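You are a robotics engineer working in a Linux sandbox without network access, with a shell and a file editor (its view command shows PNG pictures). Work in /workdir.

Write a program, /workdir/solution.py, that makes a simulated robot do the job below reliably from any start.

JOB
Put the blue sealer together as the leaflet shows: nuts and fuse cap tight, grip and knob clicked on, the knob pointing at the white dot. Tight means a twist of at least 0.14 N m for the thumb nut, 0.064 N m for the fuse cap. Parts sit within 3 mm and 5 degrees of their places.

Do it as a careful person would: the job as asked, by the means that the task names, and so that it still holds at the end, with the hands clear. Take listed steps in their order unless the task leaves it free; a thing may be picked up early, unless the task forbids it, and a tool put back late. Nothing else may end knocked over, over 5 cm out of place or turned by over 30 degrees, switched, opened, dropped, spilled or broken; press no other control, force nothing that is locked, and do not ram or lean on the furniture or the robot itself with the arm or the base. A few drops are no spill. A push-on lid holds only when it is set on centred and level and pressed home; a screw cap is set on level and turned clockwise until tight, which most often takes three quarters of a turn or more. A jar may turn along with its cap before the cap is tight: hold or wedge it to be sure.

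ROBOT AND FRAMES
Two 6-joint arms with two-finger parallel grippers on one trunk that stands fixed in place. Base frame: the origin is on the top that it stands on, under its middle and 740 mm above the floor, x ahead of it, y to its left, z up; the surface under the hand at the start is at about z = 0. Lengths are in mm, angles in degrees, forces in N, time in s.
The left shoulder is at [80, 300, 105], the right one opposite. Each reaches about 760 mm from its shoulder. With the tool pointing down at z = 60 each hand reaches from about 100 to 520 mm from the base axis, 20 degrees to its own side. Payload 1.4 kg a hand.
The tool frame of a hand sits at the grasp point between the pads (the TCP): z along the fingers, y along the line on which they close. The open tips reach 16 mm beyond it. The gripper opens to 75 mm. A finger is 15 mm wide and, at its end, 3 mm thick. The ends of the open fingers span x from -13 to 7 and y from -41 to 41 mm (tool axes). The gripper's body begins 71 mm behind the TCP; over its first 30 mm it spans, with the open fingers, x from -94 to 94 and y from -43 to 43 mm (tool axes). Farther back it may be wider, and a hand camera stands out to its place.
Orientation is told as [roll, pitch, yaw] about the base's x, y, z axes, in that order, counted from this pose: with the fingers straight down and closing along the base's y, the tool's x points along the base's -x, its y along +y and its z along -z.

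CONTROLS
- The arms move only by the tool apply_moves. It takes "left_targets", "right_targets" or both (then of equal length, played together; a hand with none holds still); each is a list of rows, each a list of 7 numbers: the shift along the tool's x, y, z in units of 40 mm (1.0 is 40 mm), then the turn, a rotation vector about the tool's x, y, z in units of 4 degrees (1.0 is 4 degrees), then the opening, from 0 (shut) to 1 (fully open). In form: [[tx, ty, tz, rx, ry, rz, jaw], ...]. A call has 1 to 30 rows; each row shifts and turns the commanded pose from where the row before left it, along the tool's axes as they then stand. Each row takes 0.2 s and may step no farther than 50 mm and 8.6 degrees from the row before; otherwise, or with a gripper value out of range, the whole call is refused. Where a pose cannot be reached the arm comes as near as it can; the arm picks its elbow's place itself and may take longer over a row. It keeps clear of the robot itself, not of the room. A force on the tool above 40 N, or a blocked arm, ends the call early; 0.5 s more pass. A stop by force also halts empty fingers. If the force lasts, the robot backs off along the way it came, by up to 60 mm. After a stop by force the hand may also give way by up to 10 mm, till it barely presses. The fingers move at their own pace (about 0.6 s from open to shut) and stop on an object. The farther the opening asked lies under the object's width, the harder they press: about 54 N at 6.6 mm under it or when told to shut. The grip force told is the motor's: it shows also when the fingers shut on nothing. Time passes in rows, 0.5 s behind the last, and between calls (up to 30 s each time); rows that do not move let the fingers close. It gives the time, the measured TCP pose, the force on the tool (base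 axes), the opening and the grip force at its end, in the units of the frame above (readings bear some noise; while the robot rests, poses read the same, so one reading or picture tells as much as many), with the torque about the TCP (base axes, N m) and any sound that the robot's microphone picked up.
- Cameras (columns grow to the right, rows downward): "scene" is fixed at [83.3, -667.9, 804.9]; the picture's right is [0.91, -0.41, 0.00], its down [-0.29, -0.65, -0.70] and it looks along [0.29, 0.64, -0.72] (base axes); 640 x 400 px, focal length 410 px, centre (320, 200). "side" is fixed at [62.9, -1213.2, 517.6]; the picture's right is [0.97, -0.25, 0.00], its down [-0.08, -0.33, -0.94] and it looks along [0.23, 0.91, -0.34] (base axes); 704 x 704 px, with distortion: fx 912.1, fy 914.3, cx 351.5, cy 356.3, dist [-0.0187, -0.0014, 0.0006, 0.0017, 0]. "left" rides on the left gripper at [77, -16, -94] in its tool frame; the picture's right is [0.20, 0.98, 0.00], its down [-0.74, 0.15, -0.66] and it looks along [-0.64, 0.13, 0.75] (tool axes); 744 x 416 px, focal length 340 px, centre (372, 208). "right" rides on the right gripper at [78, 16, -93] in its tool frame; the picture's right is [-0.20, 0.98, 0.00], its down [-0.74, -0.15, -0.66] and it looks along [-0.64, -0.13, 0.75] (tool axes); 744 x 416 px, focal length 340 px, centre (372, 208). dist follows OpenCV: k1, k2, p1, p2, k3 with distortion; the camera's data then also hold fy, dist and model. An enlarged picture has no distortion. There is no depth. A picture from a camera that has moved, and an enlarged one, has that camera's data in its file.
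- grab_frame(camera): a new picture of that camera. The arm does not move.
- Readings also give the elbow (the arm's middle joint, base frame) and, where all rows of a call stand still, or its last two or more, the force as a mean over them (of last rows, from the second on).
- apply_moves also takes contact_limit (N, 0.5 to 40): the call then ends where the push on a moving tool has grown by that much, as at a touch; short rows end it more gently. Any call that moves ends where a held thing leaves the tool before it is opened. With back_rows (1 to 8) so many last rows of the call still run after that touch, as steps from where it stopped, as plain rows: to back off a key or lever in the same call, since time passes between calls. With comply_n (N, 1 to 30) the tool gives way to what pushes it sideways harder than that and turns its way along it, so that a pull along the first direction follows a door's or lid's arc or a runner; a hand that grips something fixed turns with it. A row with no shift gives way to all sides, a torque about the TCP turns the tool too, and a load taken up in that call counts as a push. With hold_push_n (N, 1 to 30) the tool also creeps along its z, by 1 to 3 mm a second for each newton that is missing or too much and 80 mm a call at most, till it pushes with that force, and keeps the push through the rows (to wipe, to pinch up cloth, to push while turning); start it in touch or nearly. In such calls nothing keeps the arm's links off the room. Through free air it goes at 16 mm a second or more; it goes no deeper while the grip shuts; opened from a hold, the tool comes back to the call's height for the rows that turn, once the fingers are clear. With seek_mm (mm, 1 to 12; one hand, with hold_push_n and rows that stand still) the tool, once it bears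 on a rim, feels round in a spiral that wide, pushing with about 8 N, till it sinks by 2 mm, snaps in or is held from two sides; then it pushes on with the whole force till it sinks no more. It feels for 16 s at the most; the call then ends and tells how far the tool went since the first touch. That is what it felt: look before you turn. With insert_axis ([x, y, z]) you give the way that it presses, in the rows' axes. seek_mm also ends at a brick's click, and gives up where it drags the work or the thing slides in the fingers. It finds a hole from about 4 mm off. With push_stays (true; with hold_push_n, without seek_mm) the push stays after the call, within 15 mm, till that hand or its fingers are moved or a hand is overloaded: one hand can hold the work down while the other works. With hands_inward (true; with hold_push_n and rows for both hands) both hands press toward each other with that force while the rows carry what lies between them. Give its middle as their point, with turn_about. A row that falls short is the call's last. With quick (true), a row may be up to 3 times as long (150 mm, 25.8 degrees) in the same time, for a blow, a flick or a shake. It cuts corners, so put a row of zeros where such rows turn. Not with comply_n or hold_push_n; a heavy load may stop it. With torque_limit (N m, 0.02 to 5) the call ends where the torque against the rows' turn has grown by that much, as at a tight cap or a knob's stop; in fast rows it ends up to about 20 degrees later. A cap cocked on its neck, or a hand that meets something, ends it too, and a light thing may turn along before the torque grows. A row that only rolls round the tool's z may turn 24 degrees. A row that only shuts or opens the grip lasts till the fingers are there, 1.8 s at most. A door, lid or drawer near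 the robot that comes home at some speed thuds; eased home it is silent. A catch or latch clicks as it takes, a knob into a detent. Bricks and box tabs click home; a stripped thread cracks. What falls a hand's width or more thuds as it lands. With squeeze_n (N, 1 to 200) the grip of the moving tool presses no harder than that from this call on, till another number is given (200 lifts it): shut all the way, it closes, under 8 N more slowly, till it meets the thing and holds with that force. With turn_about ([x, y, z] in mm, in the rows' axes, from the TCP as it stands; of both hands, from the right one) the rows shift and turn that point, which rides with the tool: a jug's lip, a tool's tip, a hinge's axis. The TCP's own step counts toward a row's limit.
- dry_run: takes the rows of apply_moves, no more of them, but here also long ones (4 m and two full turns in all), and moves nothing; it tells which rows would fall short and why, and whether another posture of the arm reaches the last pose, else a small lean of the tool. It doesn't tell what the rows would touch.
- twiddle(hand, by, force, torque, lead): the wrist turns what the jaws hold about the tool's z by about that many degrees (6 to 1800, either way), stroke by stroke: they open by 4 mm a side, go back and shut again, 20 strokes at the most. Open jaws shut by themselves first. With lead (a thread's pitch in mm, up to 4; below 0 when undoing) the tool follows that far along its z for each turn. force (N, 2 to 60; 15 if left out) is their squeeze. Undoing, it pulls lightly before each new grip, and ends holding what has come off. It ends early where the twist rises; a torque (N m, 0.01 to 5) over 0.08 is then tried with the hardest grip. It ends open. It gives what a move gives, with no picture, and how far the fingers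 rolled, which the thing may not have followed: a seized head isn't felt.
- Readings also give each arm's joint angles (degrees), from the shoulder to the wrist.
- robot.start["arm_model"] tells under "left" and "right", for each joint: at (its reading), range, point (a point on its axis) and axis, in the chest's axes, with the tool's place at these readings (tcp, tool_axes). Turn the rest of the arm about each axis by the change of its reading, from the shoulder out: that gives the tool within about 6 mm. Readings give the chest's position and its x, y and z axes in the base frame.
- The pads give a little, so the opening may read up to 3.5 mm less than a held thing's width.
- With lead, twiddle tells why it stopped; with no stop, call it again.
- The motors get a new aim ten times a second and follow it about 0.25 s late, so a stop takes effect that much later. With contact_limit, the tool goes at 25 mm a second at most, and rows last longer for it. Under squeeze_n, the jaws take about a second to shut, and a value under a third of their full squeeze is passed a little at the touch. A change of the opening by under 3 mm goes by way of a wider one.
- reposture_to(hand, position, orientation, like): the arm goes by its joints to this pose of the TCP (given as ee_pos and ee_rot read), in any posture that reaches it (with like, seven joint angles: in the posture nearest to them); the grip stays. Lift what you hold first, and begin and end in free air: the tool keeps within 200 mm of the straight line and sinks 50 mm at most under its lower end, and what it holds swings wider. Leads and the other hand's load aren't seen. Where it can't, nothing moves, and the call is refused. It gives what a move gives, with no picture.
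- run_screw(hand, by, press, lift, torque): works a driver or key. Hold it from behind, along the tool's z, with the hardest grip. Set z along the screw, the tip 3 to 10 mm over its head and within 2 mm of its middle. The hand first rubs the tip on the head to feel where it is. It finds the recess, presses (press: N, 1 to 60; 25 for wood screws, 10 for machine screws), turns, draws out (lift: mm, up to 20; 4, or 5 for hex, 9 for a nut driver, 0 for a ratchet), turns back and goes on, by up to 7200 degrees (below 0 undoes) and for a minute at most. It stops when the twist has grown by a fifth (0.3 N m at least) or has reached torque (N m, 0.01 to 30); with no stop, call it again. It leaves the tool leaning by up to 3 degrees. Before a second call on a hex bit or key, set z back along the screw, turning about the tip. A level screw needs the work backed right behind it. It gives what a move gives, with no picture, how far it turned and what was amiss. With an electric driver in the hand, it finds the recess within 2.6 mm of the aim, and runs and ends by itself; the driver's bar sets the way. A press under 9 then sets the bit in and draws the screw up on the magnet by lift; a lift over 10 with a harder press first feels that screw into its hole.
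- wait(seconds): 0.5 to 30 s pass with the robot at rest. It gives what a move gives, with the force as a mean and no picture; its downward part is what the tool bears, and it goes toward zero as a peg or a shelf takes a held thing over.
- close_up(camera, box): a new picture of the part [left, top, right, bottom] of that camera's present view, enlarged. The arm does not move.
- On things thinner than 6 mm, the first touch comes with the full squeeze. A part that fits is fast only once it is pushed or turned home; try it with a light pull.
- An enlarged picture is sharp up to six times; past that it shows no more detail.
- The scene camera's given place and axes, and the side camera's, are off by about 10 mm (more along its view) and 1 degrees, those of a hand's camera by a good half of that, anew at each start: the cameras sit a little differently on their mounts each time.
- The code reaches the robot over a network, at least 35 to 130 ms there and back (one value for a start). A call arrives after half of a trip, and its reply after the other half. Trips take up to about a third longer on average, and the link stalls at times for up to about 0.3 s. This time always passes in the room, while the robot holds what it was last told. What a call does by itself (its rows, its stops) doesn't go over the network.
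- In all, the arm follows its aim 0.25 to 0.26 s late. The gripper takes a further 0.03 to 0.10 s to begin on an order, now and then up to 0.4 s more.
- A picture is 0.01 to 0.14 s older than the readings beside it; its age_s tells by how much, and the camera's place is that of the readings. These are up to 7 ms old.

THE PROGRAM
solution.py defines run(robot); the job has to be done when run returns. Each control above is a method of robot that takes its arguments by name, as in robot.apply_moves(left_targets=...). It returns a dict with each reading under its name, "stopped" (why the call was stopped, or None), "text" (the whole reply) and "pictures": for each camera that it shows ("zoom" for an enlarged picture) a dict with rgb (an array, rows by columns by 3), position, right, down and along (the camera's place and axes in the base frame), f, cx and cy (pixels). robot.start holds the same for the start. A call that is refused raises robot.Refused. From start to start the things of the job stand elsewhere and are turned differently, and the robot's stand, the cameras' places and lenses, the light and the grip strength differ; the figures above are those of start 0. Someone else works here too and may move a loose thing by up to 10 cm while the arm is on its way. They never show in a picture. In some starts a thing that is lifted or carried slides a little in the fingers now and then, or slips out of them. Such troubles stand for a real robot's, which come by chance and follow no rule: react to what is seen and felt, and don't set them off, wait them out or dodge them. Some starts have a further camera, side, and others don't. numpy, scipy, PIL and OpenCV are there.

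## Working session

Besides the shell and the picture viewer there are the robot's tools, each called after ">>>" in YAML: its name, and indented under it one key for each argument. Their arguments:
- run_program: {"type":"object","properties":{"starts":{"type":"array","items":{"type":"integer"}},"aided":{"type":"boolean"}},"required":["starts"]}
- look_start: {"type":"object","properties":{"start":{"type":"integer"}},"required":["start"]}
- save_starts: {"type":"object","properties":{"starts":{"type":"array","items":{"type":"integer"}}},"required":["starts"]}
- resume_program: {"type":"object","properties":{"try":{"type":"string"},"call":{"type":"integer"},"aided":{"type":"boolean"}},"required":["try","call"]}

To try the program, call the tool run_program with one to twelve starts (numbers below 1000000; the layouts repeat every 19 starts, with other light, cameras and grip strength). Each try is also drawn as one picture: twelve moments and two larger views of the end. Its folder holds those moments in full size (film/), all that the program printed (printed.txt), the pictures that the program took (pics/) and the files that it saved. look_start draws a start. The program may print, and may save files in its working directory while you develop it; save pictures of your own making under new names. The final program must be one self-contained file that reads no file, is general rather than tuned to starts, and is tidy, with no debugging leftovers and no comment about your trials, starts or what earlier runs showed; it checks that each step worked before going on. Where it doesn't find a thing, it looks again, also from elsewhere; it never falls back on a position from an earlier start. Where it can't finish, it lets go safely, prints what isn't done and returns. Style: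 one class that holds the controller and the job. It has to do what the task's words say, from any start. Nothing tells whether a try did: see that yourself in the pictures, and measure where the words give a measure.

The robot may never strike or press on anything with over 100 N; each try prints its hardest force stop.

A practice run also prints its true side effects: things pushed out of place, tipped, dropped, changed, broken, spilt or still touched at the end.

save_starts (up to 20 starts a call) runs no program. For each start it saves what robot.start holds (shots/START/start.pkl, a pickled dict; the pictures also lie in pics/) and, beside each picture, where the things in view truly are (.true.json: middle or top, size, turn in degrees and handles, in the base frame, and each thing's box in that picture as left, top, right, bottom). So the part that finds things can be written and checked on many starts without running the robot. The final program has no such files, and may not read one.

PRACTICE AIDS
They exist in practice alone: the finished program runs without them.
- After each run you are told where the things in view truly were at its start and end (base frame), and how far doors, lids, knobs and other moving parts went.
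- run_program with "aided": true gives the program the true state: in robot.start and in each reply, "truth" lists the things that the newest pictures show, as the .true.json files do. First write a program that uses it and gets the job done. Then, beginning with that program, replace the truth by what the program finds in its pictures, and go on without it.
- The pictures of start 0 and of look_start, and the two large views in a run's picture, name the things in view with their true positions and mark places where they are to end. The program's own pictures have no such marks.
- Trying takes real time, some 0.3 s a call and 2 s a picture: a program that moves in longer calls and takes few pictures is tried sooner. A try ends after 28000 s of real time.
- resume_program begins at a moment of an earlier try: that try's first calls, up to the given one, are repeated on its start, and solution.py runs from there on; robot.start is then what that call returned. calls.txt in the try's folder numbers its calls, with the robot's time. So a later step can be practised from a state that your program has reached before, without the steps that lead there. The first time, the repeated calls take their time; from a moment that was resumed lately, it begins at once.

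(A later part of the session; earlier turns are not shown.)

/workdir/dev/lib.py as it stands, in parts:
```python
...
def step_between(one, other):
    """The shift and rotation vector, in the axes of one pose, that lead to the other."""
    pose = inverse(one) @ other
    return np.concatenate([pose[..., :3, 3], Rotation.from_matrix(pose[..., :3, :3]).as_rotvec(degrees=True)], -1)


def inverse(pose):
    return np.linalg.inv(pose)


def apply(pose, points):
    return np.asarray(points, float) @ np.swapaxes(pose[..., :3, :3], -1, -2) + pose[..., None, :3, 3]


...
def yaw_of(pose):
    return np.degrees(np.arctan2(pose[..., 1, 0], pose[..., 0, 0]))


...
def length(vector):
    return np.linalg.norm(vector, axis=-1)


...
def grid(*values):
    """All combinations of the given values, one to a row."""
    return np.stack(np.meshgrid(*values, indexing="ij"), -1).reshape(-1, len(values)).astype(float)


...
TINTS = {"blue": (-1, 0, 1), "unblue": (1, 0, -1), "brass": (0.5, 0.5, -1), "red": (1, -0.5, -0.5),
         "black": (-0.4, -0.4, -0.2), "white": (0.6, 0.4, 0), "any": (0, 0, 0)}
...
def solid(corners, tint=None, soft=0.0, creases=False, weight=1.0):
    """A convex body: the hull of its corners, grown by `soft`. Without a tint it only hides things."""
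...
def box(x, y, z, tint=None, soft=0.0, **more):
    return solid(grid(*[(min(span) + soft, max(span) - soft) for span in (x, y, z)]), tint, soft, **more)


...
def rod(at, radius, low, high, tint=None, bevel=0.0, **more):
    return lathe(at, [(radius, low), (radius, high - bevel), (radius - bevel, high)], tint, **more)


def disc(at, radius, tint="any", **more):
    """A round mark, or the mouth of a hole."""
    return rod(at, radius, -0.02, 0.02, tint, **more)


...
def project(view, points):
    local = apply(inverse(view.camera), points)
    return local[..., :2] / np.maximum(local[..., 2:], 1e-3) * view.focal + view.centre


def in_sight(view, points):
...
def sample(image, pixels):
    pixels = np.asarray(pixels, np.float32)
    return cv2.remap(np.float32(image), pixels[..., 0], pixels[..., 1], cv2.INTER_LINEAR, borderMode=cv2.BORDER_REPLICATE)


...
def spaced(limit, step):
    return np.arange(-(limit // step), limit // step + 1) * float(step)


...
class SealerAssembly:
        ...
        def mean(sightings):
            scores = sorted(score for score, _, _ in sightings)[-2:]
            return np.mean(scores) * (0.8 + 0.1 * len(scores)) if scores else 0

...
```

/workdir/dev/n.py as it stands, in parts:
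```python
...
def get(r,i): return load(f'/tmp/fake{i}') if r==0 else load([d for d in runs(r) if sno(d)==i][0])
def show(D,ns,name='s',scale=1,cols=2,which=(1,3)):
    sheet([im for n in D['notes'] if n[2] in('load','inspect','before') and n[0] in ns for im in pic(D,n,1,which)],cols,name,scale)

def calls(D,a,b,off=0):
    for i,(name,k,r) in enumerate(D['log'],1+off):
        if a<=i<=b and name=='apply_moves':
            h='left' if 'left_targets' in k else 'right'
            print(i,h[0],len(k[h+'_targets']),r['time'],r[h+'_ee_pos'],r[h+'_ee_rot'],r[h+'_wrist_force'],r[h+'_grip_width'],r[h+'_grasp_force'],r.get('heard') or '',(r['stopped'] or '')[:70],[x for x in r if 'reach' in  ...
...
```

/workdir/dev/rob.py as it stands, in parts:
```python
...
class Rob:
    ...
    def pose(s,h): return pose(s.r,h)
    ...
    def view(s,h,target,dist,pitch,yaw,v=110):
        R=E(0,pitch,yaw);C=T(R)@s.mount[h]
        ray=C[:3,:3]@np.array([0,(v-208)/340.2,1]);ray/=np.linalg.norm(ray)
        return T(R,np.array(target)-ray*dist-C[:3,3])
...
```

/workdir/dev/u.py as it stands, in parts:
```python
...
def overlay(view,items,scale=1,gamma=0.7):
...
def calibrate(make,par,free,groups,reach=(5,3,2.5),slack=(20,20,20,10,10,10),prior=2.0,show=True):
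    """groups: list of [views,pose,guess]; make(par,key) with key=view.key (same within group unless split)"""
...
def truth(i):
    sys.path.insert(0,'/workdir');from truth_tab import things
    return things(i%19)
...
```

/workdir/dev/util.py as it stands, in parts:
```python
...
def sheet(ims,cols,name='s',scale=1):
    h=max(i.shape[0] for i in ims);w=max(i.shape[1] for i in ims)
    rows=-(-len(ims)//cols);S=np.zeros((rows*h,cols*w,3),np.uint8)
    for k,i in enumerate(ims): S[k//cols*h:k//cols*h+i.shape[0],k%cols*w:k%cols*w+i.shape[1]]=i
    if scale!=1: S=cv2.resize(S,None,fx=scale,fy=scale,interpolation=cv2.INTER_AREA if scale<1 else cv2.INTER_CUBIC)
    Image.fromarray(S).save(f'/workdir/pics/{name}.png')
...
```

```bash
cd /workdir/dev; export OMP_NUM_THREADS=1; python -c "
from n import *
for i in (5,10,16,0,3,13):
  D=get(20,i)
  for k,(name,a,rep) in enumerate(D['log'],1):
    if rep.get('heard') or 'snap' in rep.get('text','') or 'click' in rep.get('text',''): print(i,k,name,rep.get('heard'))
D=get(20,5);print(D['log'][127][2]['text']);show(D,[125,148],which=(1,3));
D=get(20,16);print(D['log'][231][2]['text'])
"; tail -30 ../runs/020_start5/printed.txt
```

```text
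10 98 apply_moves snap
16 121 apply_moves snap
time: 144.4
left_ee_pos: [370.7, 195.4, 67.3]
left_ee_rot: [4.0, -22.8, -117.1]
left_wrist_force: [0.8, -0.1, 10.5]
left_torque: [0.07, 0.13, -0.02]
left_grip_width: 24.6
left_grasp_force: 57.2
left_joint angles: [14.1, 12.1, 0.0, 103.5, 65.6, 66.9, -102.5]
left_elbow: [133.2, 281.7, 362.6]
right_ee_pos: [382.7, 95.2, 204.4]
right_ee_rot: [-39.0, -33.9, 124.9]
right_wrist_force: [-1.3, -1.3, -0.4]
right_torque: [-0.02, 0.01, -0.03]
right_grip_width: 75.3
right_grasp_force: 0.0
right_joint angles: [49.9, 16.2, 0.0, 81.5, 34.1, 75.2, -56.0]
right_elbow: [117.2, -228.9, 359.9]
left joints allow a turn about the tool's z of: [10.0, -230.0]
chest position: [0.0, -0.0, 104.9]
chest axes: [[1.0, 0.0, 0.0001], [0.0, 1.0, 0.0001], [-0.0001, -0.0001, 1.0]]
time: 260.9
left_ee_pos: [165.1, 272.0, 91.5]
left_ee_rot: [2.4, 15.6, -73.7]
left_wrist_force: [0.7, -0.2, 0.7]
left_torque: [-0.05, 0.01, 0.01]
left_grip_width: 35.8
left_grasp_force: 0.1
left_joint angles: [42.8, -18.9, 0.0, 132.5, 78.7, 100.0, -30.2]
left_elbow: [11.4, 343.9, 353.8]
left hand out of reach, approached as far as the arm can: row 12 (row 12: the arm would meet the robot's body; short by 4.0 mm and 4.0 degrees)
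right_ee_pos: [202.2, -305.1, 263.7]
right_ee_rot: [-3.4, -43.5, 3.4]
right_wrist_force: [0.6, 0.0, 0.1]
right_torque: [-0.03, 0.0, 0.01]
right_grip_width: 75.1
right_grasp_force: 0.1
right_joint angles: [-0.1, -45.9, 0.0, 104.4, 77.8, 91.0, -2.5]
right_elbow: [-107.0, -298.9, 288.7]
left joints allow a turn about the tool's z of: [60.0, -20.0]
chest position: [-0.0, 0.1, 105.0]
chest axes: [[1.0, 0.0, 0.0], [0.0, 1.0, 0.0], [0.0, 0.0, 1.0]]
fuse [-3.6  0.8]
timer knob [0.7 1.5]
fuse cap [2.8 0.1]
pressure arm SETBACK the pressure arm does not go in
numpy/linalg/_linalg.py:2431: RuntimeWarning: invalid value encountered in det
  r = _umath_linalg.det(a, signature=signature)
Traceback (most recent call last):
  File "solution.py", line 1593, in run
    try: experiment(s)
         ~~~~~~~~~~^^^
  File "solution.py", line 1613, in experiment
    try: s.install(kind,goal)
         ~~~~~~~~~^^^^^^^^^^^
  File "solution.py", line 1536, in install
    self.press(hand, self.tool_for(hand, goal, 0), self.base[:3, :3] @ kind.way, 30 if kind.clicks else 8)
    ~~~~~~~~~~^^^^^^^^^^^^^^^^^^^^^^^^^^^^^^^^^^^^^^^^^^^^^^^^^^^^^^^^^^^^^^^^^^^^^^^^^^^^^^^^^^^^^^^^^^^^
  File "solution.py", line 1454, in press
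    self.note("press", depth, np.array(self.reply[hand + "_wrist_force"]), step_between(tool, self.tool(hand)), self.reply.get("heard"))
                                                                           ~~~~~~~~~~~~^^^^^^^^^^^^^^^^^^^^^^^
  File "solution.py", line 53, in step_between
    return np.concatenate([pose[..., :3, 3], Rotation.from_matrix(pose[..., :3, :3]).as_rotvec(degrees=True)], -1)
                                             ~~~~~~~~~~~~~~~~~~~~^^^^^^^^^^^^^^^^^^^
  File "scipy/spatial/transform/_rotation.pyx", line 1159, in scipy.spatial.transform._rotation.Rotation.from_matrix
numpy.linalg.LinAlgError: SVD did not converge
sim 503 cpu 57 real 865 {'apply_moves': 570, 'close_up': 116, 'grab_frame': 121} calls 408
```

View /workdir/pics/s.png

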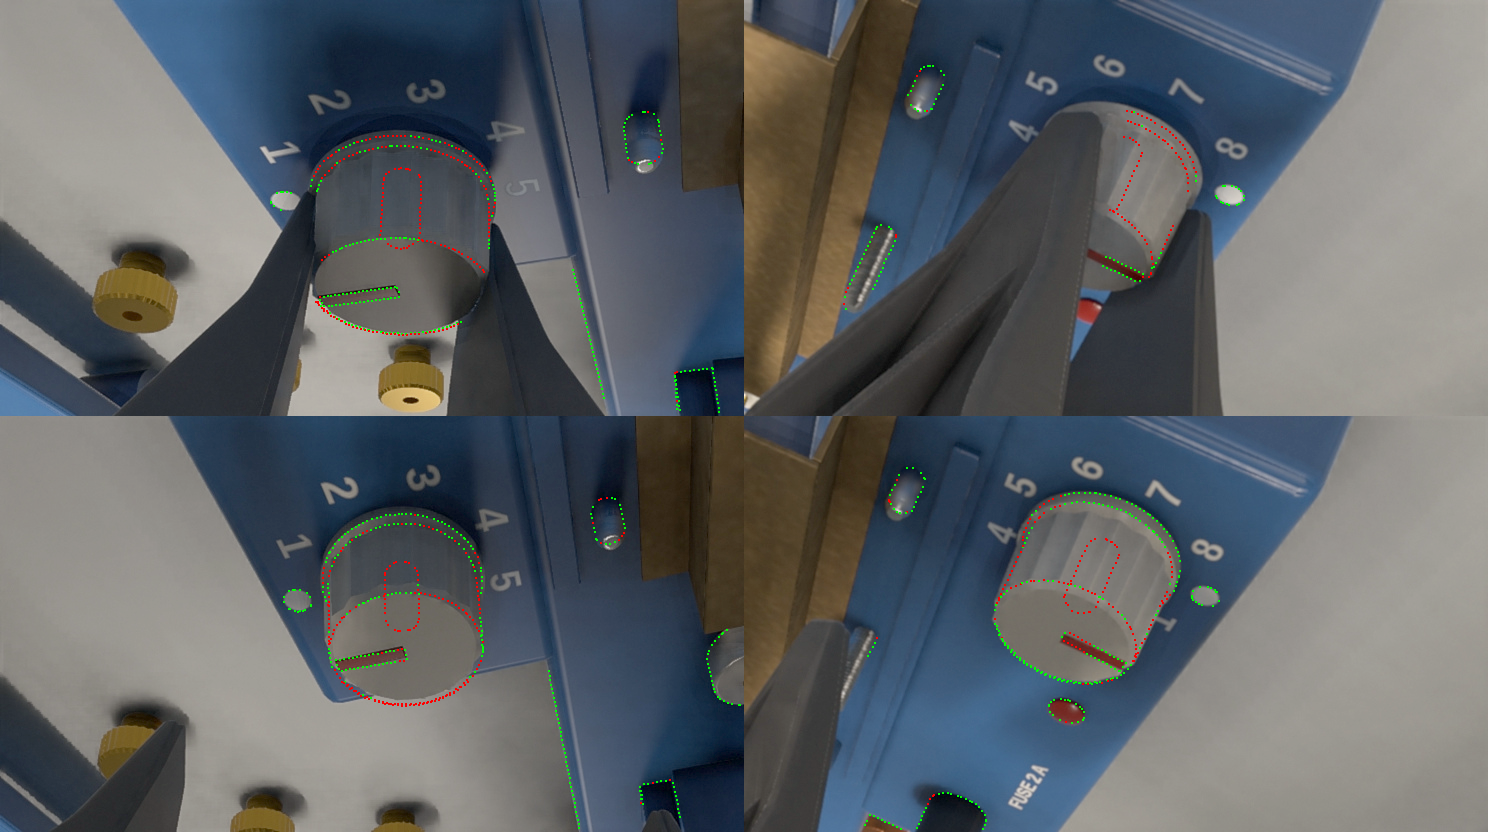

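```bash
cd /workdir/dev; export OMP_NUM_THREADS=1; python -c "
from n import *
D=get(20,5);show(D,[266,279,306,339],which=(1,3));calls(D,275,340)" | cut -c1-130
```

```text
275 l 5 328.2 [433.1, 236.2, 124.8] [0.4, -11.4, -88.8] [1.4, 0.8, 2.9] 27.7 56.7   
280 l 29 336.0 [433.0, 237.4, 124.0] [0.4, -11.3, -88.6] [-1.2, -0.7, -0.8] 27.7 56.6   
285 l 29 343.6 [434.0, 237.6, 122.0] [-0.4, -12.2, -88.6] [-2.0, 0.7, -0.8] 27.7 56.9   
290 l 2 345.9 [432.8, 237.5, 127.7] [-0.6, -11.6, -88.5] [-0.9, 0.5, -2.7] 27.7 56.3   
291 l 5 347.6 [433.9, 237.5, 125.5] [-0.2, -11.6, -88.7] [0.2, -0.6, -0.5] 27.7 56.8   
292 l 5 349.2 [433.5, 236.8, 126.1] [-0.4, -11.4, -88.8] [-0.4, 0.7, -1.1] 27.7 57.3   
297 l 5 352.1 [433.4, 236.7, 116.4] [-0.6, -11.8, -88.2] [1.7, -1.5, -0.9] 27.7 56.6   
302 l 29 359.8 [434.3, 244.2, 119.1] [-2.7, -11.2, -88.0] [0.0, 0.3, -0.9] 27.7 56.6   
307 l 29 367.4 [434.1, 245.3, 119.3] [-3.9, -10.2, -88.2] [-0.4, 0.4, -2.8] 27.7 56.8   
312 l 4 370.0 [434.2, 241.2, 130.2] [-3.3, -11.1, -88.4] [2.3, 0.1, -0.2] 27.7 56.3   
313 l 5 371.7 [433.1, 241.3, 131.2] [-3.4, -11.2, -88.3] [0.8, -0.2, -0.1] 27.7 56.9   
318 l 5 374.6 [432.5, 237.5, 121.0] [-3.9, -13.6, -87.6] [-1.5, -0.4, -2.6] 27.7 57.2   
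319 l 5 376.2 [433.8, 237.9, 124.6] [-3.3, -13.5, -87.9] [-1.3, -0.2, -2.0] 27.7 56.6   
320 l 5 377.9 [433.7, 237.8, 124.1] [-3.3, -13.7, -88.0] [0.5, -0.3, -0.4] 27.7 56.8   
325 l 6 381.0 [432.9, 237.0, 110.8] [-3.1, -14.2, -87.8] [1.3, -0.5, -1.2] 27.7 56.6   
330 l 29 388.7 [433.9, 237.2, 110.3] [-2.6, -16.3, -88.0] [-2.1, -0.1, -2.2] 27.7 56.5   
335 l 29 396.4 [433.6, 242.5, 110.8] [-2.6, -16.5, -87.7] [-1.1, 0.4, -2.6] 27.7 57.2   
340 l 4 399.1 [432.9, 239.0, 123.7] [-3.2, -17.1, -87.8] [-1.9, 0.1, -2.1] 27.7 57.2   
```

View /workdir/pics/s.png

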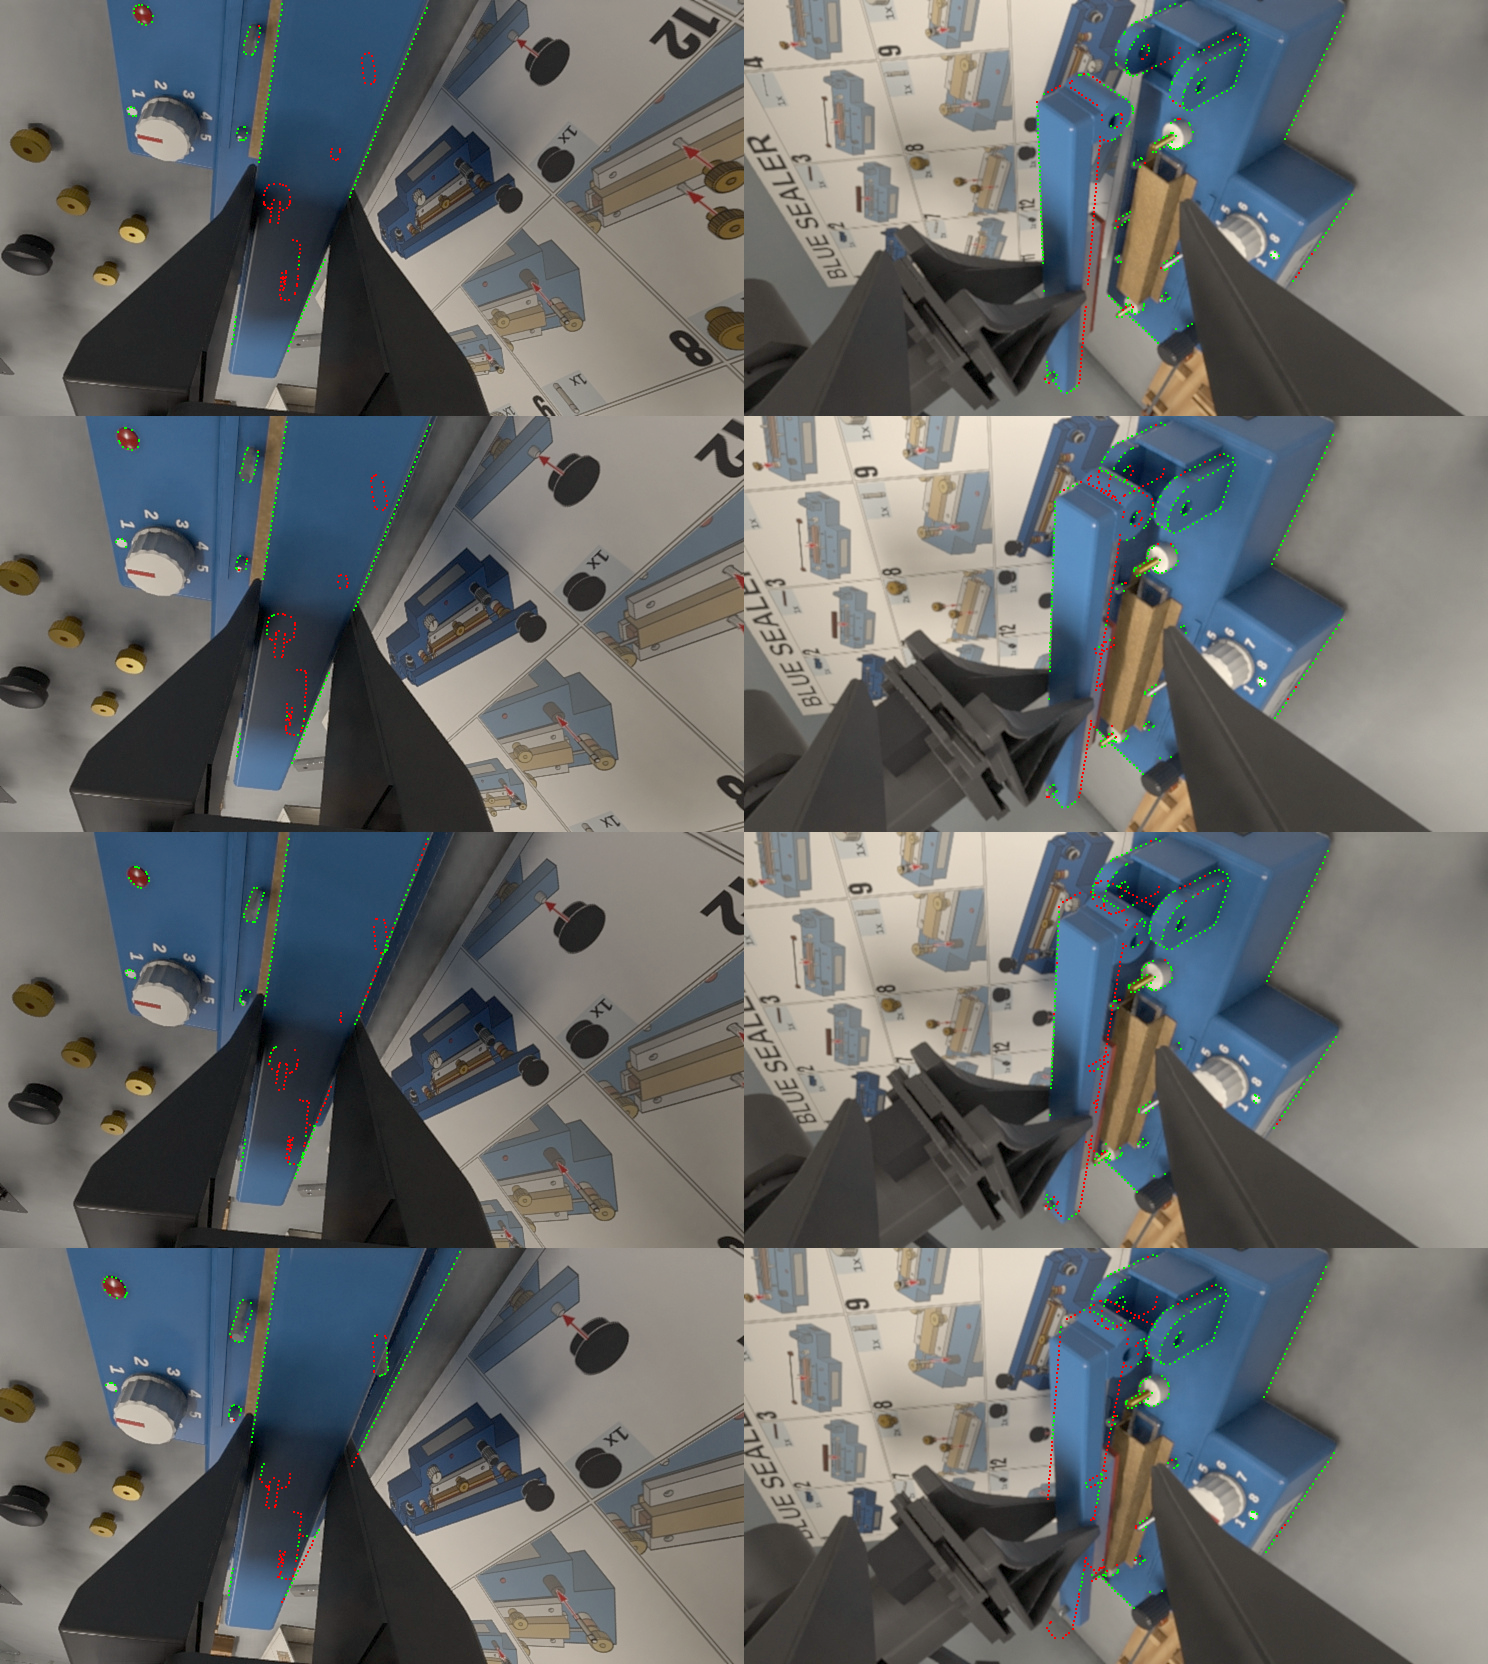

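```bash
cd /workdir/dev; export OMP_NUM_THREADS=1; cat k2.py; python -c "
from n import *
D=get(20,5);V={v.n:v for v in D['views']}
g=lambda v,a,b,c,d,s:cv2.resize((255*(v.rgb[b:d,a:c]/255)**.7).astype(np.uint8),None,fx=s,fy=s,interpolation=cv2.INTER_CUBIC)
ims=[cv2.rotate(g(V[266],250,0,550,416,2),cv2.ROTATE_90_COUNTERCLOCKWISE),cv2.rotate(g(V[279],250,0,550,416,2),cv2.ROTATE_90_COUNTERCLOCKWISE)]
sheet(ims,2,'s',1)
"; ls /workdir/start0/pics; ls /workdir/pics | head -50
```

```text
from u import *
from n import get
G=pickle.load(open('/tmp/exam.pkl','rb'))
def groups(name,z=1.0):
    out=[]
    for v,p,i,lk in G[name]:
        c=place_of(v.camera);ray=place_of(p)+8*UP-c;g=shift(*(ray*(z-p[2,3])/ray[2]))@p
        out.append([[v],g.copy(),g.copy()])
    return out
def nut(p,k): return [lathe((0,0,0),[(p['r']-p['b0'],p['h0']),(p['r'],p['h0']+p['b0']),(p['r'],18-p['b']),(p['rt'],18)],'brass'),rod((0,0,0),p['rc'],0,p['h0'],'brass'),disc((0,0,18),p['hole']),disc((0,0,18),p['rt2'],weight=.5)]
g=groups('thumb nut');P=dict(r=11,b0=.5,h0=8.4,b=1.3,rt=9.9,rc=6.2,hole=2.75,rt2=9.9)
D=get(15,0);V={v.n:v for v in D['views']}
calibrate(nut,P,list(P),g,slack=(5,5,1.5,.4,.4,4),reach=(6,4,3,3))
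ims=[overlay(x[0][0],[(nut(P,0),x[1])])[60:360,220:520] for x in g[:8]]
def knob(p,k): return [lathe((0,0,0),[(p['r0'],p['hs']),(p['r1'],p['h']-.6),(p['r1']-.4,p['h'])],'any',weight=.3),disc((0,0,p['h']),p['rt'],'white'),rod((0,0,0),p['rs'],0,p['hs'],'any',weight=.3),box((-1.15,1.15),(-p['a'],-p['b']),(p['h'],p['h']+.3),'red',weight=3)]
g=groups('timer knob');P=dict(r0=13.3,r1=13.1,h=16.6,hs=1.5,rt=12.9,rs=13.6,a=11.9,b=.3)
calibrate(knob,P,[k for k in P if k!='h'],g,slack=(5,5,1.5,.4,.4,4),reach=(6,4,3,3))
ims+=[overlay(x[0][0],[(knob(P,0),x[1])])[60:360,220:520] for x in g[:4]]
def cap(p,k): return [lathe((0,0,0),[(p['r0'],0),(p['r'],22-p['b']),(p['rt'],22)],'black'),disc((0,0,22),p['rt2'],weight=.5)]
g=groups('fuse cap');P=dict(r0=9.8,r=9.8,b=1.3,rt=8.9,rt2=9)
calibrate(cap,P,list(P),g,slack=(5,5,1.5,.4,.4,4),reach=(6,4,3,3))
ims+=[overlay(x[0][0],[(cap(P,0),x[1])])[60:360,220:520] for x in g[:4]]
def grip(p,k): return [lathe((0,0,0),[(p['r']-.5,p['h0']),(p['r'],p['h0']+.5),(p['r'],p['h1']),(p['r2'],22.6),(12,25.2),(3,26)],'black'),rod((0,0,0),p['rc'],0,p['h0'],'black')]
g=groups('palm grip');P=dict(r=19.8,h0=13,h1=21,r2=18.3,rc=15.5)
calibrate(grip,P,list(P),g,slack=(5,5,1.5,.4,.4,4),reach=(6,4,3,3))
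ims+=[overlay(x[0][0],[(grip(P,0),x[1])])[60:360,220:520] for x in g[:4]]
sheet(ims,5,'s',1)
000_left.json
000_left.png
000_right.json
000_right.png
000_scene.json
000_scene.png
000_side.json
000_side.png
leaf0.png
leaf1.png
s.png
s2.png
sheet.png
```

View /workdir/pics/s.png

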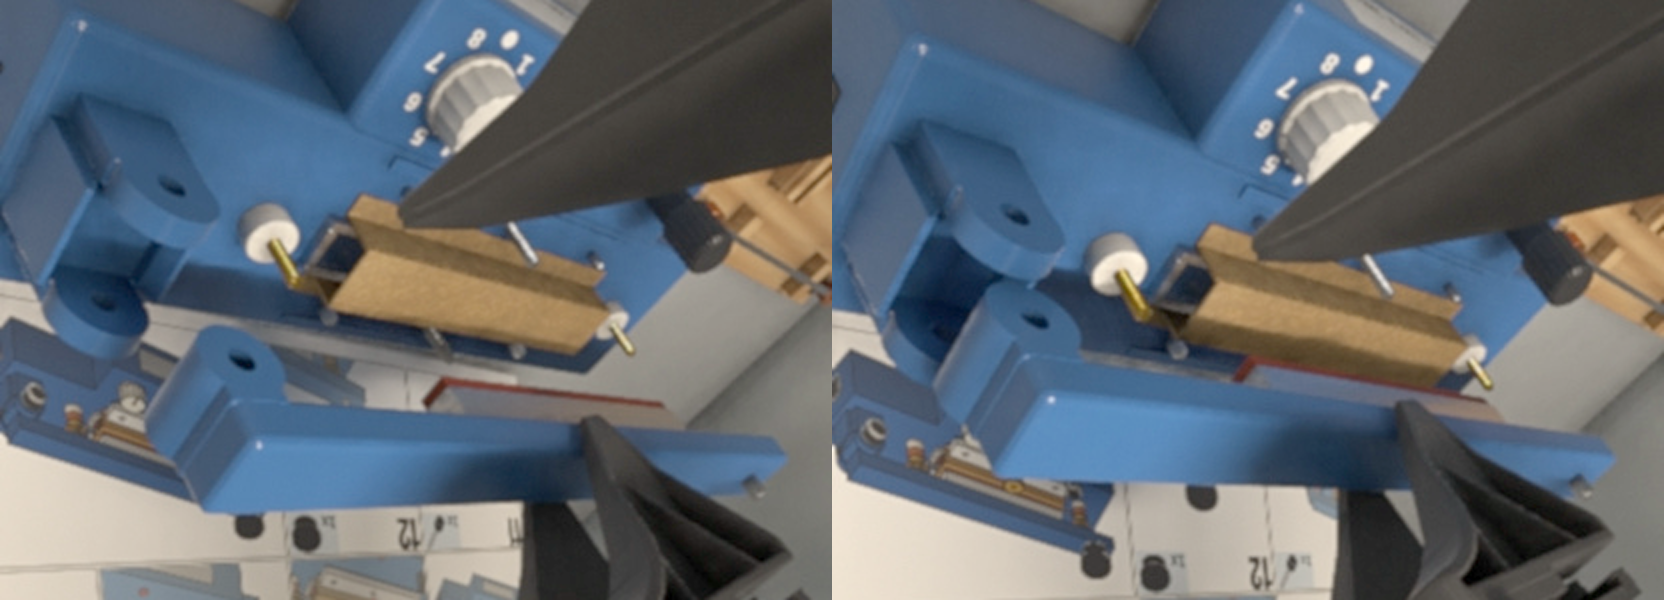

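```bash
cd /workdir/dev; export OMP_NUM_THREADS=1; cat > k3.py <<'E'
from n import *
def lever(p,k=None):
    lug=[(p['cx']+p['r']*np.cos(a),y,p['zc']-p['r']*np.sin(a)) for a in np.linspace(0,np.pi,19) for y in (-p['wl'],p['wl'])]
    return [box((p['x0'],p['x1']),(-p['w'],p['w']),(p['z0'],p['z1']),'blue',p['soft']),box((p['p0'],p['p1']),(-p['pw'],p['pw']),(p['pr'],p['z0']),'any',weight=.5),
      box((p['p0'],p['p1']),(-p['pw'],p['pw']),(p['pz'],p['pr']),'red'),
      solid(lug+[(p['cx']+s*p['r'],y,p['z0']+1) for s in(-1,1) for y in(-p['wl'],p['wl'])],'any',creases=True),rod((p['gx'],0,0),p['gr'],p['z1'],p['gz'],'unblue',1,weight=4),
      disc((p['cx'],-p['wl'],p['zc']),3.5,axis=Y,weight=3),disc((p['cx'],p['wl'],p['zc']),3.5,axis=Y,weight=3)]
P=dict(x0=-143,x1=143,w=14,z0=22,z1=36,soft=2.5,p0=-75,p1=55,pw=7,pz=0,pr=3,cx=132.5,r=10,zc=10,wl=14,gx=-122.5,gr=3,gz=46)
G=[]
D=get(20,5);V={v.n:v for v in D['views']}
for n in D['notes']:
    if n[2]=='load' and n[3]=='pressure arm' and n[0] in(266,274,279,296):
        base=n[8];vs=[V[k] for k in n[6]]
        G.append([vs,n[7].copy(),n[7].copy()])
        print(n[0],[v.camera[:3,3] for v in vs][1::2])
for i in (5,10,16):
    D=get(20,i);V={v.n:v for v in D['views']}
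    for n in D['notes']:
        if n[2]=='before' and n[3]=='pressure arm': G.append([[V[n[6]]],n[7].copy(),n[7].copy()])
        if n[2]=='examined' and n[3]=='pressure arm': v=V[n[5]];G.append([[v],v.pose.copy(),v.pose.copy()])
calibrate(lever,P,[k for k in P if k not in('z1',)],G,slack=(5,5,3,1,1,2),reach=(8,6,4,3,3),prior=3)
ims=[overlay(G[0][0][3],[(lever(P),G[0][1])]),overlay(G[2][0][3],[(lever(P),G[2][1])])]+[overlay(x[0][0],[(lever(P),x[1])]) for x in G[4:]]
for x in G: print(step_between(x[2],x[1]))
sheet(ims,2,'s',1)
E
python k3.py; python -c "
from u import *
for i in (5,10,16): print([t for t in truth(i) if t['name'] in('pressure arm','palm grip','hinge pin')])"
```

```text
266 [array([421.3, 329.4, 230.7]), array([287.6, -36.6, 268.1])]
274 [array([420.5, 323.4, 213.3]), array([288.2, -36. , 268.4])]
279 [array([419.1, 322.5, 209.4]), array([286.6, -37.2, 267.3])]
296 [array([420.9, 323.2, 210.9]), array([287.7, -35.8, 267.5])]
x0=-143.25(0.61) x1=142.43(0.36) w=14.12(0.05) z0=20.85(0.25) soft=3.60(0.30) p0=-77.15(1.01) p1=54.19(0.53) pw=6.19(0.21) pz=0.51(0.20) pr=3.44(0.28) cx=133.89(0.33) r=10.82(0.10) zc=10.40(0.21) wl=13.84(0.10) gx=-120.88(0.51) gr=3.80(0.09) gz=45.72(0.27)
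scores [0.9 0.9 0.9 0.8 1.  1.  0.9 1.  0.8]
[-1.4  0.3  0.2  0.4 -0.   0. ]
[-0.7  0.2  0.4  0.2  0.1  0. ]
[-0.6  0.3  0.3  0.4  0.1  0. ]
[-0.5  0.2 -1.6 -0.1 -0.8  0. ]
[ 1.   0.1 -1.2 -0.3 -1.1 -0.2]
[ 1.3 -0.   0.8  0.   0.4  0.1]
[ 0.9 -0.1  0.4 -0.7  0.5  0.4]
[ 3.3  0.4 -1.7 -0.2 -0.2 -0.1]
[-2.6  0.   0.3 -0.4 -0.7 -0.4]
[{'name': 'pressure arm', 'centre': [220.0, 190.0, 23.0], 'size': [286.0, 28.0, 46.0], 'yaw': -91.0, 'tilt': 0, 'foot_top_z': [0.0, 46.0]}, {'name': 'hinge pin', 'centre': [143.0, 248.0, 7.0], 'size': [18.0, 64.0, 18.0], 'yaw': 125.0, 'tilt': 11, 'foot_top_z': [-8.0, 21.0]}, {'name': 'palm grip', 'centre': [228.0, -15.0, 13.0], 'size': [40.0, 40.0, 26.0], 'yaw': -63.0, 'tilt': 0, 'foot_top_z': [0.0, 26.0]}]
[{'name': 'pressure arm', 'centre': [192.0, 219.0, 23.0], 'size': [286.0, 28.0, 46.0], 'yaw': -93.0, 'tilt': 0, 'foot_top_z': [0.0, 46.0]}, {'name': 'hinge pin', 'centre': [455.0, 436.0, 7.0], 'size': [18.0, 64.0, 18.0], 'yaw': 106.0, 'tilt': 12, 'foot_top_z': [-8.0, 21.0], 'box': [529, 146, 560, 226]}, {'name': 'palm grip', 'centre': [112.0, -2.0, 13.0], 'size': [40.0, 40.0, 26.0], 'yaw': 140.0, 'tilt': 0, 'foot_top_z': [0.0, 26.0]}]
[{'name': 'pressure arm', 'centre': [154.0, 250.0, 23.0], 'size': [286.0, 28.0, 46.0], 'yaw': -93.0, 'tilt': 0, 'foot_top_z': [0.0, 46.0]}, {'name': 'hinge pin', 'centre': [219.0, 651.0, 7.0], 'size': [18.0, 64.0, 18.0], 'yaw': 171.0, 'tilt': 12, 'foot_top_z': [-8.0, 21.0]}, {'name': 'palm grip', 'centre': [223.0, 31.0, 13.0], 'size': [40.0, 40.0, 26.0], 'yaw': 46.0, 'tilt': 0, 'foot_top_z': [0.0, 26.0]}]
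```

View /workdir/pics/s.png

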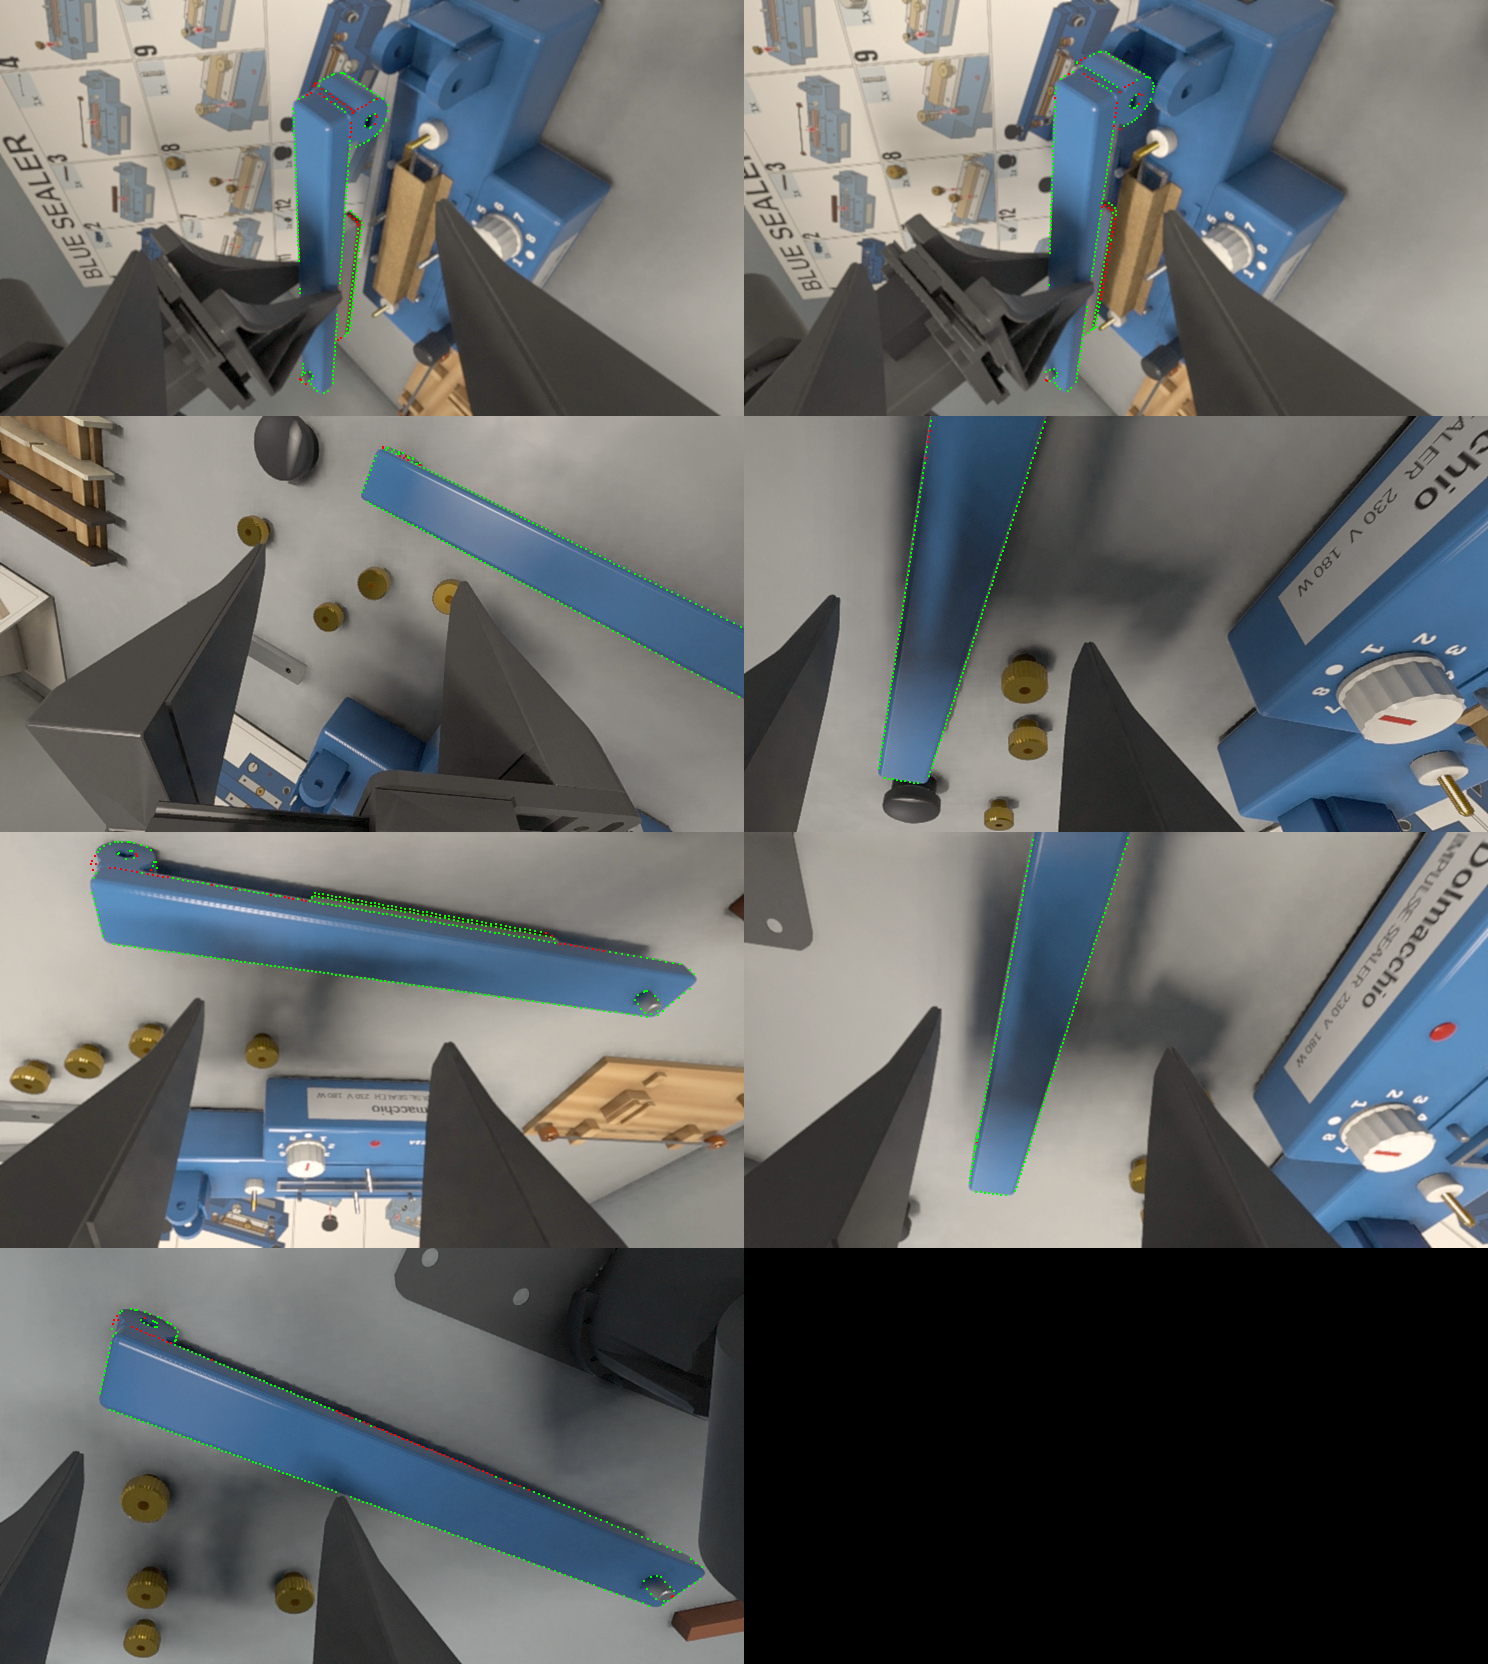

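```bash
cd /workdir/dev; export OMP_NUM_THREADS=1; sed -i 's/^calibrate(lever.*/P.update(cx=132,r=11,zc=11,z0=21,x1=141,soft=3.5,gr=4,gx=-121.5,p0=-78,p1=52,pw=6);calibrate(lever,P,["x1","z0","z1","soft","p0","p1","pw","pr","gx","gr","w"],G,slack=(5,5,3,1,1,2),reach=(8,6,4,3,3),prior=3)/' k3.py; python k3.py; python - <<'E'
from n import *
D=get(20,5);V={v.n:v for v in D['views']}
for n in D['notes']:
    if n[2] in('base',) and 260<n[0]<345: print(n[0],round(n[3],2),n[4])
E
```

```text
266 [array([421.3, 329.4, 230.7]), array([287.6, -36.6, 268.1])]
274 [array([420.5, 323.4, 213.3]), array([288.2, -36. , 268.4])]
279 [array([419.1, 322.5, 209.4]), array([286.6, -37.2, 267.3])]
296 [array([420.9, 323.2, 210.9]), array([287.7, -35.8, 267.5])]
x1=140.50(0.17) z0=21.21(0.14) z1=35.99(0.16) soft=3.13(0.25) p0=-78.88(1.07) p1=51.33(0.39) pw=5.90(0.18) pr=3.59(0.25) gx=-121.44(0.35) gr=3.77(0.09) w=14.04(0.04)
scores [0.9 0.9 0.9 0.9 1.  1.  0.8 1.  0.8]
[0.4 0.4 0.3 0.7 0.1 0.1]
[0.9 0.3 0.3 0.5 0.3 0.1]
[1.  0.3 0.3 0.5 0.2 0.1]
[ 1.1  0.2 -1.7  0.1 -0.7  0.1]
[ 2.7  0.  -0.7 -0.2 -1.  -0.2]
[ 2.  -0.1  1.2  0.   0.3  0.1]
[ 2.5 -0.3  0.7 -0.4  0.7  0.5]
[ 4.   0.2 -1.4 -0.3 -0.3 -0.1]
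[-1.1  0.   0.2 -0.3 -0.4 -0.3]
264 0.91 [ 0.6  0.4  1.  -0.2 -0.1  0.3]
266 0.84 [ 0.1  1.2 -0.5 -0.1 -0.2 -0.1]
272 0.92 [-0.1 -0.2  0.7 -0.3 -0.2  0.1]
274 0.83 [-0.1  0.9 -0.6 -0.1 -0.3 -0.1]
277 0.93 [ 1.5  0.1  0.7 -0.2 -0.  -0.3]
279 0.83 [-1.6  0.8 -0.6 -0.1 -0.3  0.2]
282 0.9 [-1.   0.1  0.5 -0.3  0.   0. ]
284 0.85 [ 0.1  0.6 -0.7 -0.1 -0.3  0.1]
287 0.95 [ 0.2 -0.   0.5 -0.3  0.1 -0.1]
289 0.84 [-0.4  0.8 -0.8 -0.2 -0.2  0.2]
294 0.94 [-0.4  0.   0.7 -0.2  0.   0.3]
296 0.84 [ 0.2  1.  -0.5 -0.1 -0.2 -0.1]
299 0.94 [-0.1  0.1  1.1 -0.2 -0.1 -0. ]
301 0.86 [ 0.   1.2 -0.4 -0.1 -0.2 -0.1]
304 0.96 [ 0.3 -0.4  0.9 -0.4 -0.1 -0.3]
306 0.85 [-0.2  1.5 -0.4 -0.1 -0.2  0.1]
309 0.96 [ 0.2 -0.7  0.8 -0.4 -0.  -0. ]
311 0.84 [-0.2  2.3 -0.6 -0.1 -0.2  0.1]
315 0.92 [-0.1  0.4  0.8 -0.4 -0.2  0.2]
317 0.85 [-0.1  1.8 -0.5 -0.1 -0.3 -0.1]
322 0.94 [-0.5  0.9  1.7 -0.1 -0.1 -0.1]
324 0.84 [ 0.3  1.2 -0.4 -0.  -0.2 -0.1]
327 0.94 [ 0.5 -0.6  1.  -0.3 -0.2  0. ]
329 0.84 [-0.2  2.  -0.4 -0.1 -0.2 -0.1]
332 0.93 [-0.2 -0.3  0.6 -0.4  0.  -0. ]
334 0.83 [ 0.1  2.3 -0.4 -0.1 -0.3 -0.1]
337 0.93 [ 0.7  0.2  0.9 -0.5  0.  -0.1]
339 0.82 [-0.7  2.1 -0.5 -0.1 -0.2  0. ]
```

```bash
cd /workdir/dev; export OMP_NUM_THREADS=1; cat > k4.py <<'E'
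from n import *
ims=[]
def pointer(view,pose):
    cells=grid(spaced(14,.25),spaced(14,.25),[16.8]);n=113
    pts=apply(pose,cells);col=sample(view.rgb,project(view,pts).reshape(n,n,2))
    red=(np.log(col+8)@TINTS['red']).ravel();inside=(length(cells[:,:2])<14)&in_sight(view,pts)
    red=red-np.median(red[inside]);w=inside*(red>.5*red[inside].max())
    if w.sum()<5: return None
    xy=cells[w>0,:2];m=xy.mean(0);u,s,vt=np.linalg.svd(xy-m,full_matrices=False);d=vt[0]*np.sign(vt[0]@m)
    ims.append(cv2.resize(np.uint8(col*(1-.5*(1-inside).reshape(n,n,1))),None,fx=2,fy=2))
    return np.degrees(np.arctan2(d[1],d[0]))+90,s/np.sqrt(len(xy)),red[inside].max(),m
for i in (5,10,16):
    D=get(20,i);V={v.n:v for v in D['views']}
    for n in D['notes']:
        if n[2] in('load','inspect') and n[3]=='timer knob':
            pose,base=n[7],n[8];y=yaw_of(inverse(base)@pose);out=[]
            for k in n[6][1::2]:
                r=pointer(V[k],pose)
                out.append(None if r is None else (round(r[0]+y,1),r[1].round(1),round(r[2],2),r[3].round(1)))
            print(i,n[0],n[2],round(y,1),*[' '.join(map(str,o)) if o else None for o in out],sep=' | ')
sheet(ims,8,'s',1)
E
python k4.py
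```

```text
5 | 114 | load | -1.3 | 143.9 [7.5 1.9] 1.05 [10.3 -1.7] | -11.3 [1.6 0.5] 1.39 [-0.  -9.6]
5 | 120 | load | -0.8 | -0.3 [1.6 0.3] 1.35 [13.3 -0.2] | -6.1 [2.3 0.5] 1.51 [ 0.2 -8.6]
5 | 125 | load | -1.2 | -5.3 [3.5 0.4] 0.59 [-1.3 -4.7] | -4.9 [2.2 0.5] 1.63 [ 0.1 -8.6]
5 | 140 | load | 0.6 | 0.6 [3.7 0.4] 0.49 [-1.2 -5.7] | -1.2 [2.3 0.5] 1.63 [ 0.2 -8.4]
5 | 148 | inspect | -5.2 | 1.3 [2.9 0.6] 0.91 [-0.3 -7.6] | 1.3 [3.3 0.6] 1.2 [-0.2 -6.2]
10 | 81 | load | -1.7 | -0.1 [3.4 0.6] 1.62 [-0.  -5.2] | -74.0 [0.7 0.2] 0.96 [ -0.6 -11.3]
10 | 86 | load | -0.2 | 1.1 [3.3 0.6] 1.62 [-0.  -5.3] | -73.0 [0.7 0.3] 1.12 [ -1.  -11.2]
10 | 91 | load | -0.3 | 1.1 [3.4 0.6] 1.61 [-0.  -5.2] | -68.1 [0.7 0.4] 1.15 [ -0.3 -11.1]
10 | 96 | load | -0.3 | 0.9 [3.4 0.6] 1.57 [-0.  -5.3] | -69.8 [0.6 0.3] 1.2 [ -1.1 -11.3]
10 | 111 | load | -2.6 | -2.0 [3.3 0.6] 1.62 [-0.  -5.1] | -72.1 [0.5 0.2] 1.02 [ -1.1 -11.8]
10 | 119 | inspect | -2.7 | -0.9 [3.4 0.6] 1.56 [-0.  -5.9] | 241.3 [6.2 2.6] 1.38 [-3.7 -4.8]
16 | 110 | load | -1.2 | -2.3 [2.6 0.6] 1.47 [-0.  -4.6] | 174.2 [1.9 0.3] 0.05 [12.3  2.7]
16 | 115 | load | 0.0 | -0.9 [2.7 0.6] 1.58 [-0.  -4.9] | 31.9 [1.3 0.4] 0.04 [12.3  3.6]
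16 | 120 | load | 0.3 | -2.0 [2.6 0.6] 1.66 [-0.  -4.7] | 197.8 [4.7 0.9] 0.08 [11.1  3.6]
16 | 136 | load | 0.8 | -1.0 [3.2 0.7] 1.65 [ 0.  -5.5] | 23.0 [2.6 0.4] 0.07 [12.6  2.1]
16 | 144 | inspect | -0.5 | -2.4 [3.4 0.6] 1.74 [ 0.1 -6. ] | 0.2 [3.5 0.6] 1.42 [ 0.  -6.1]
```

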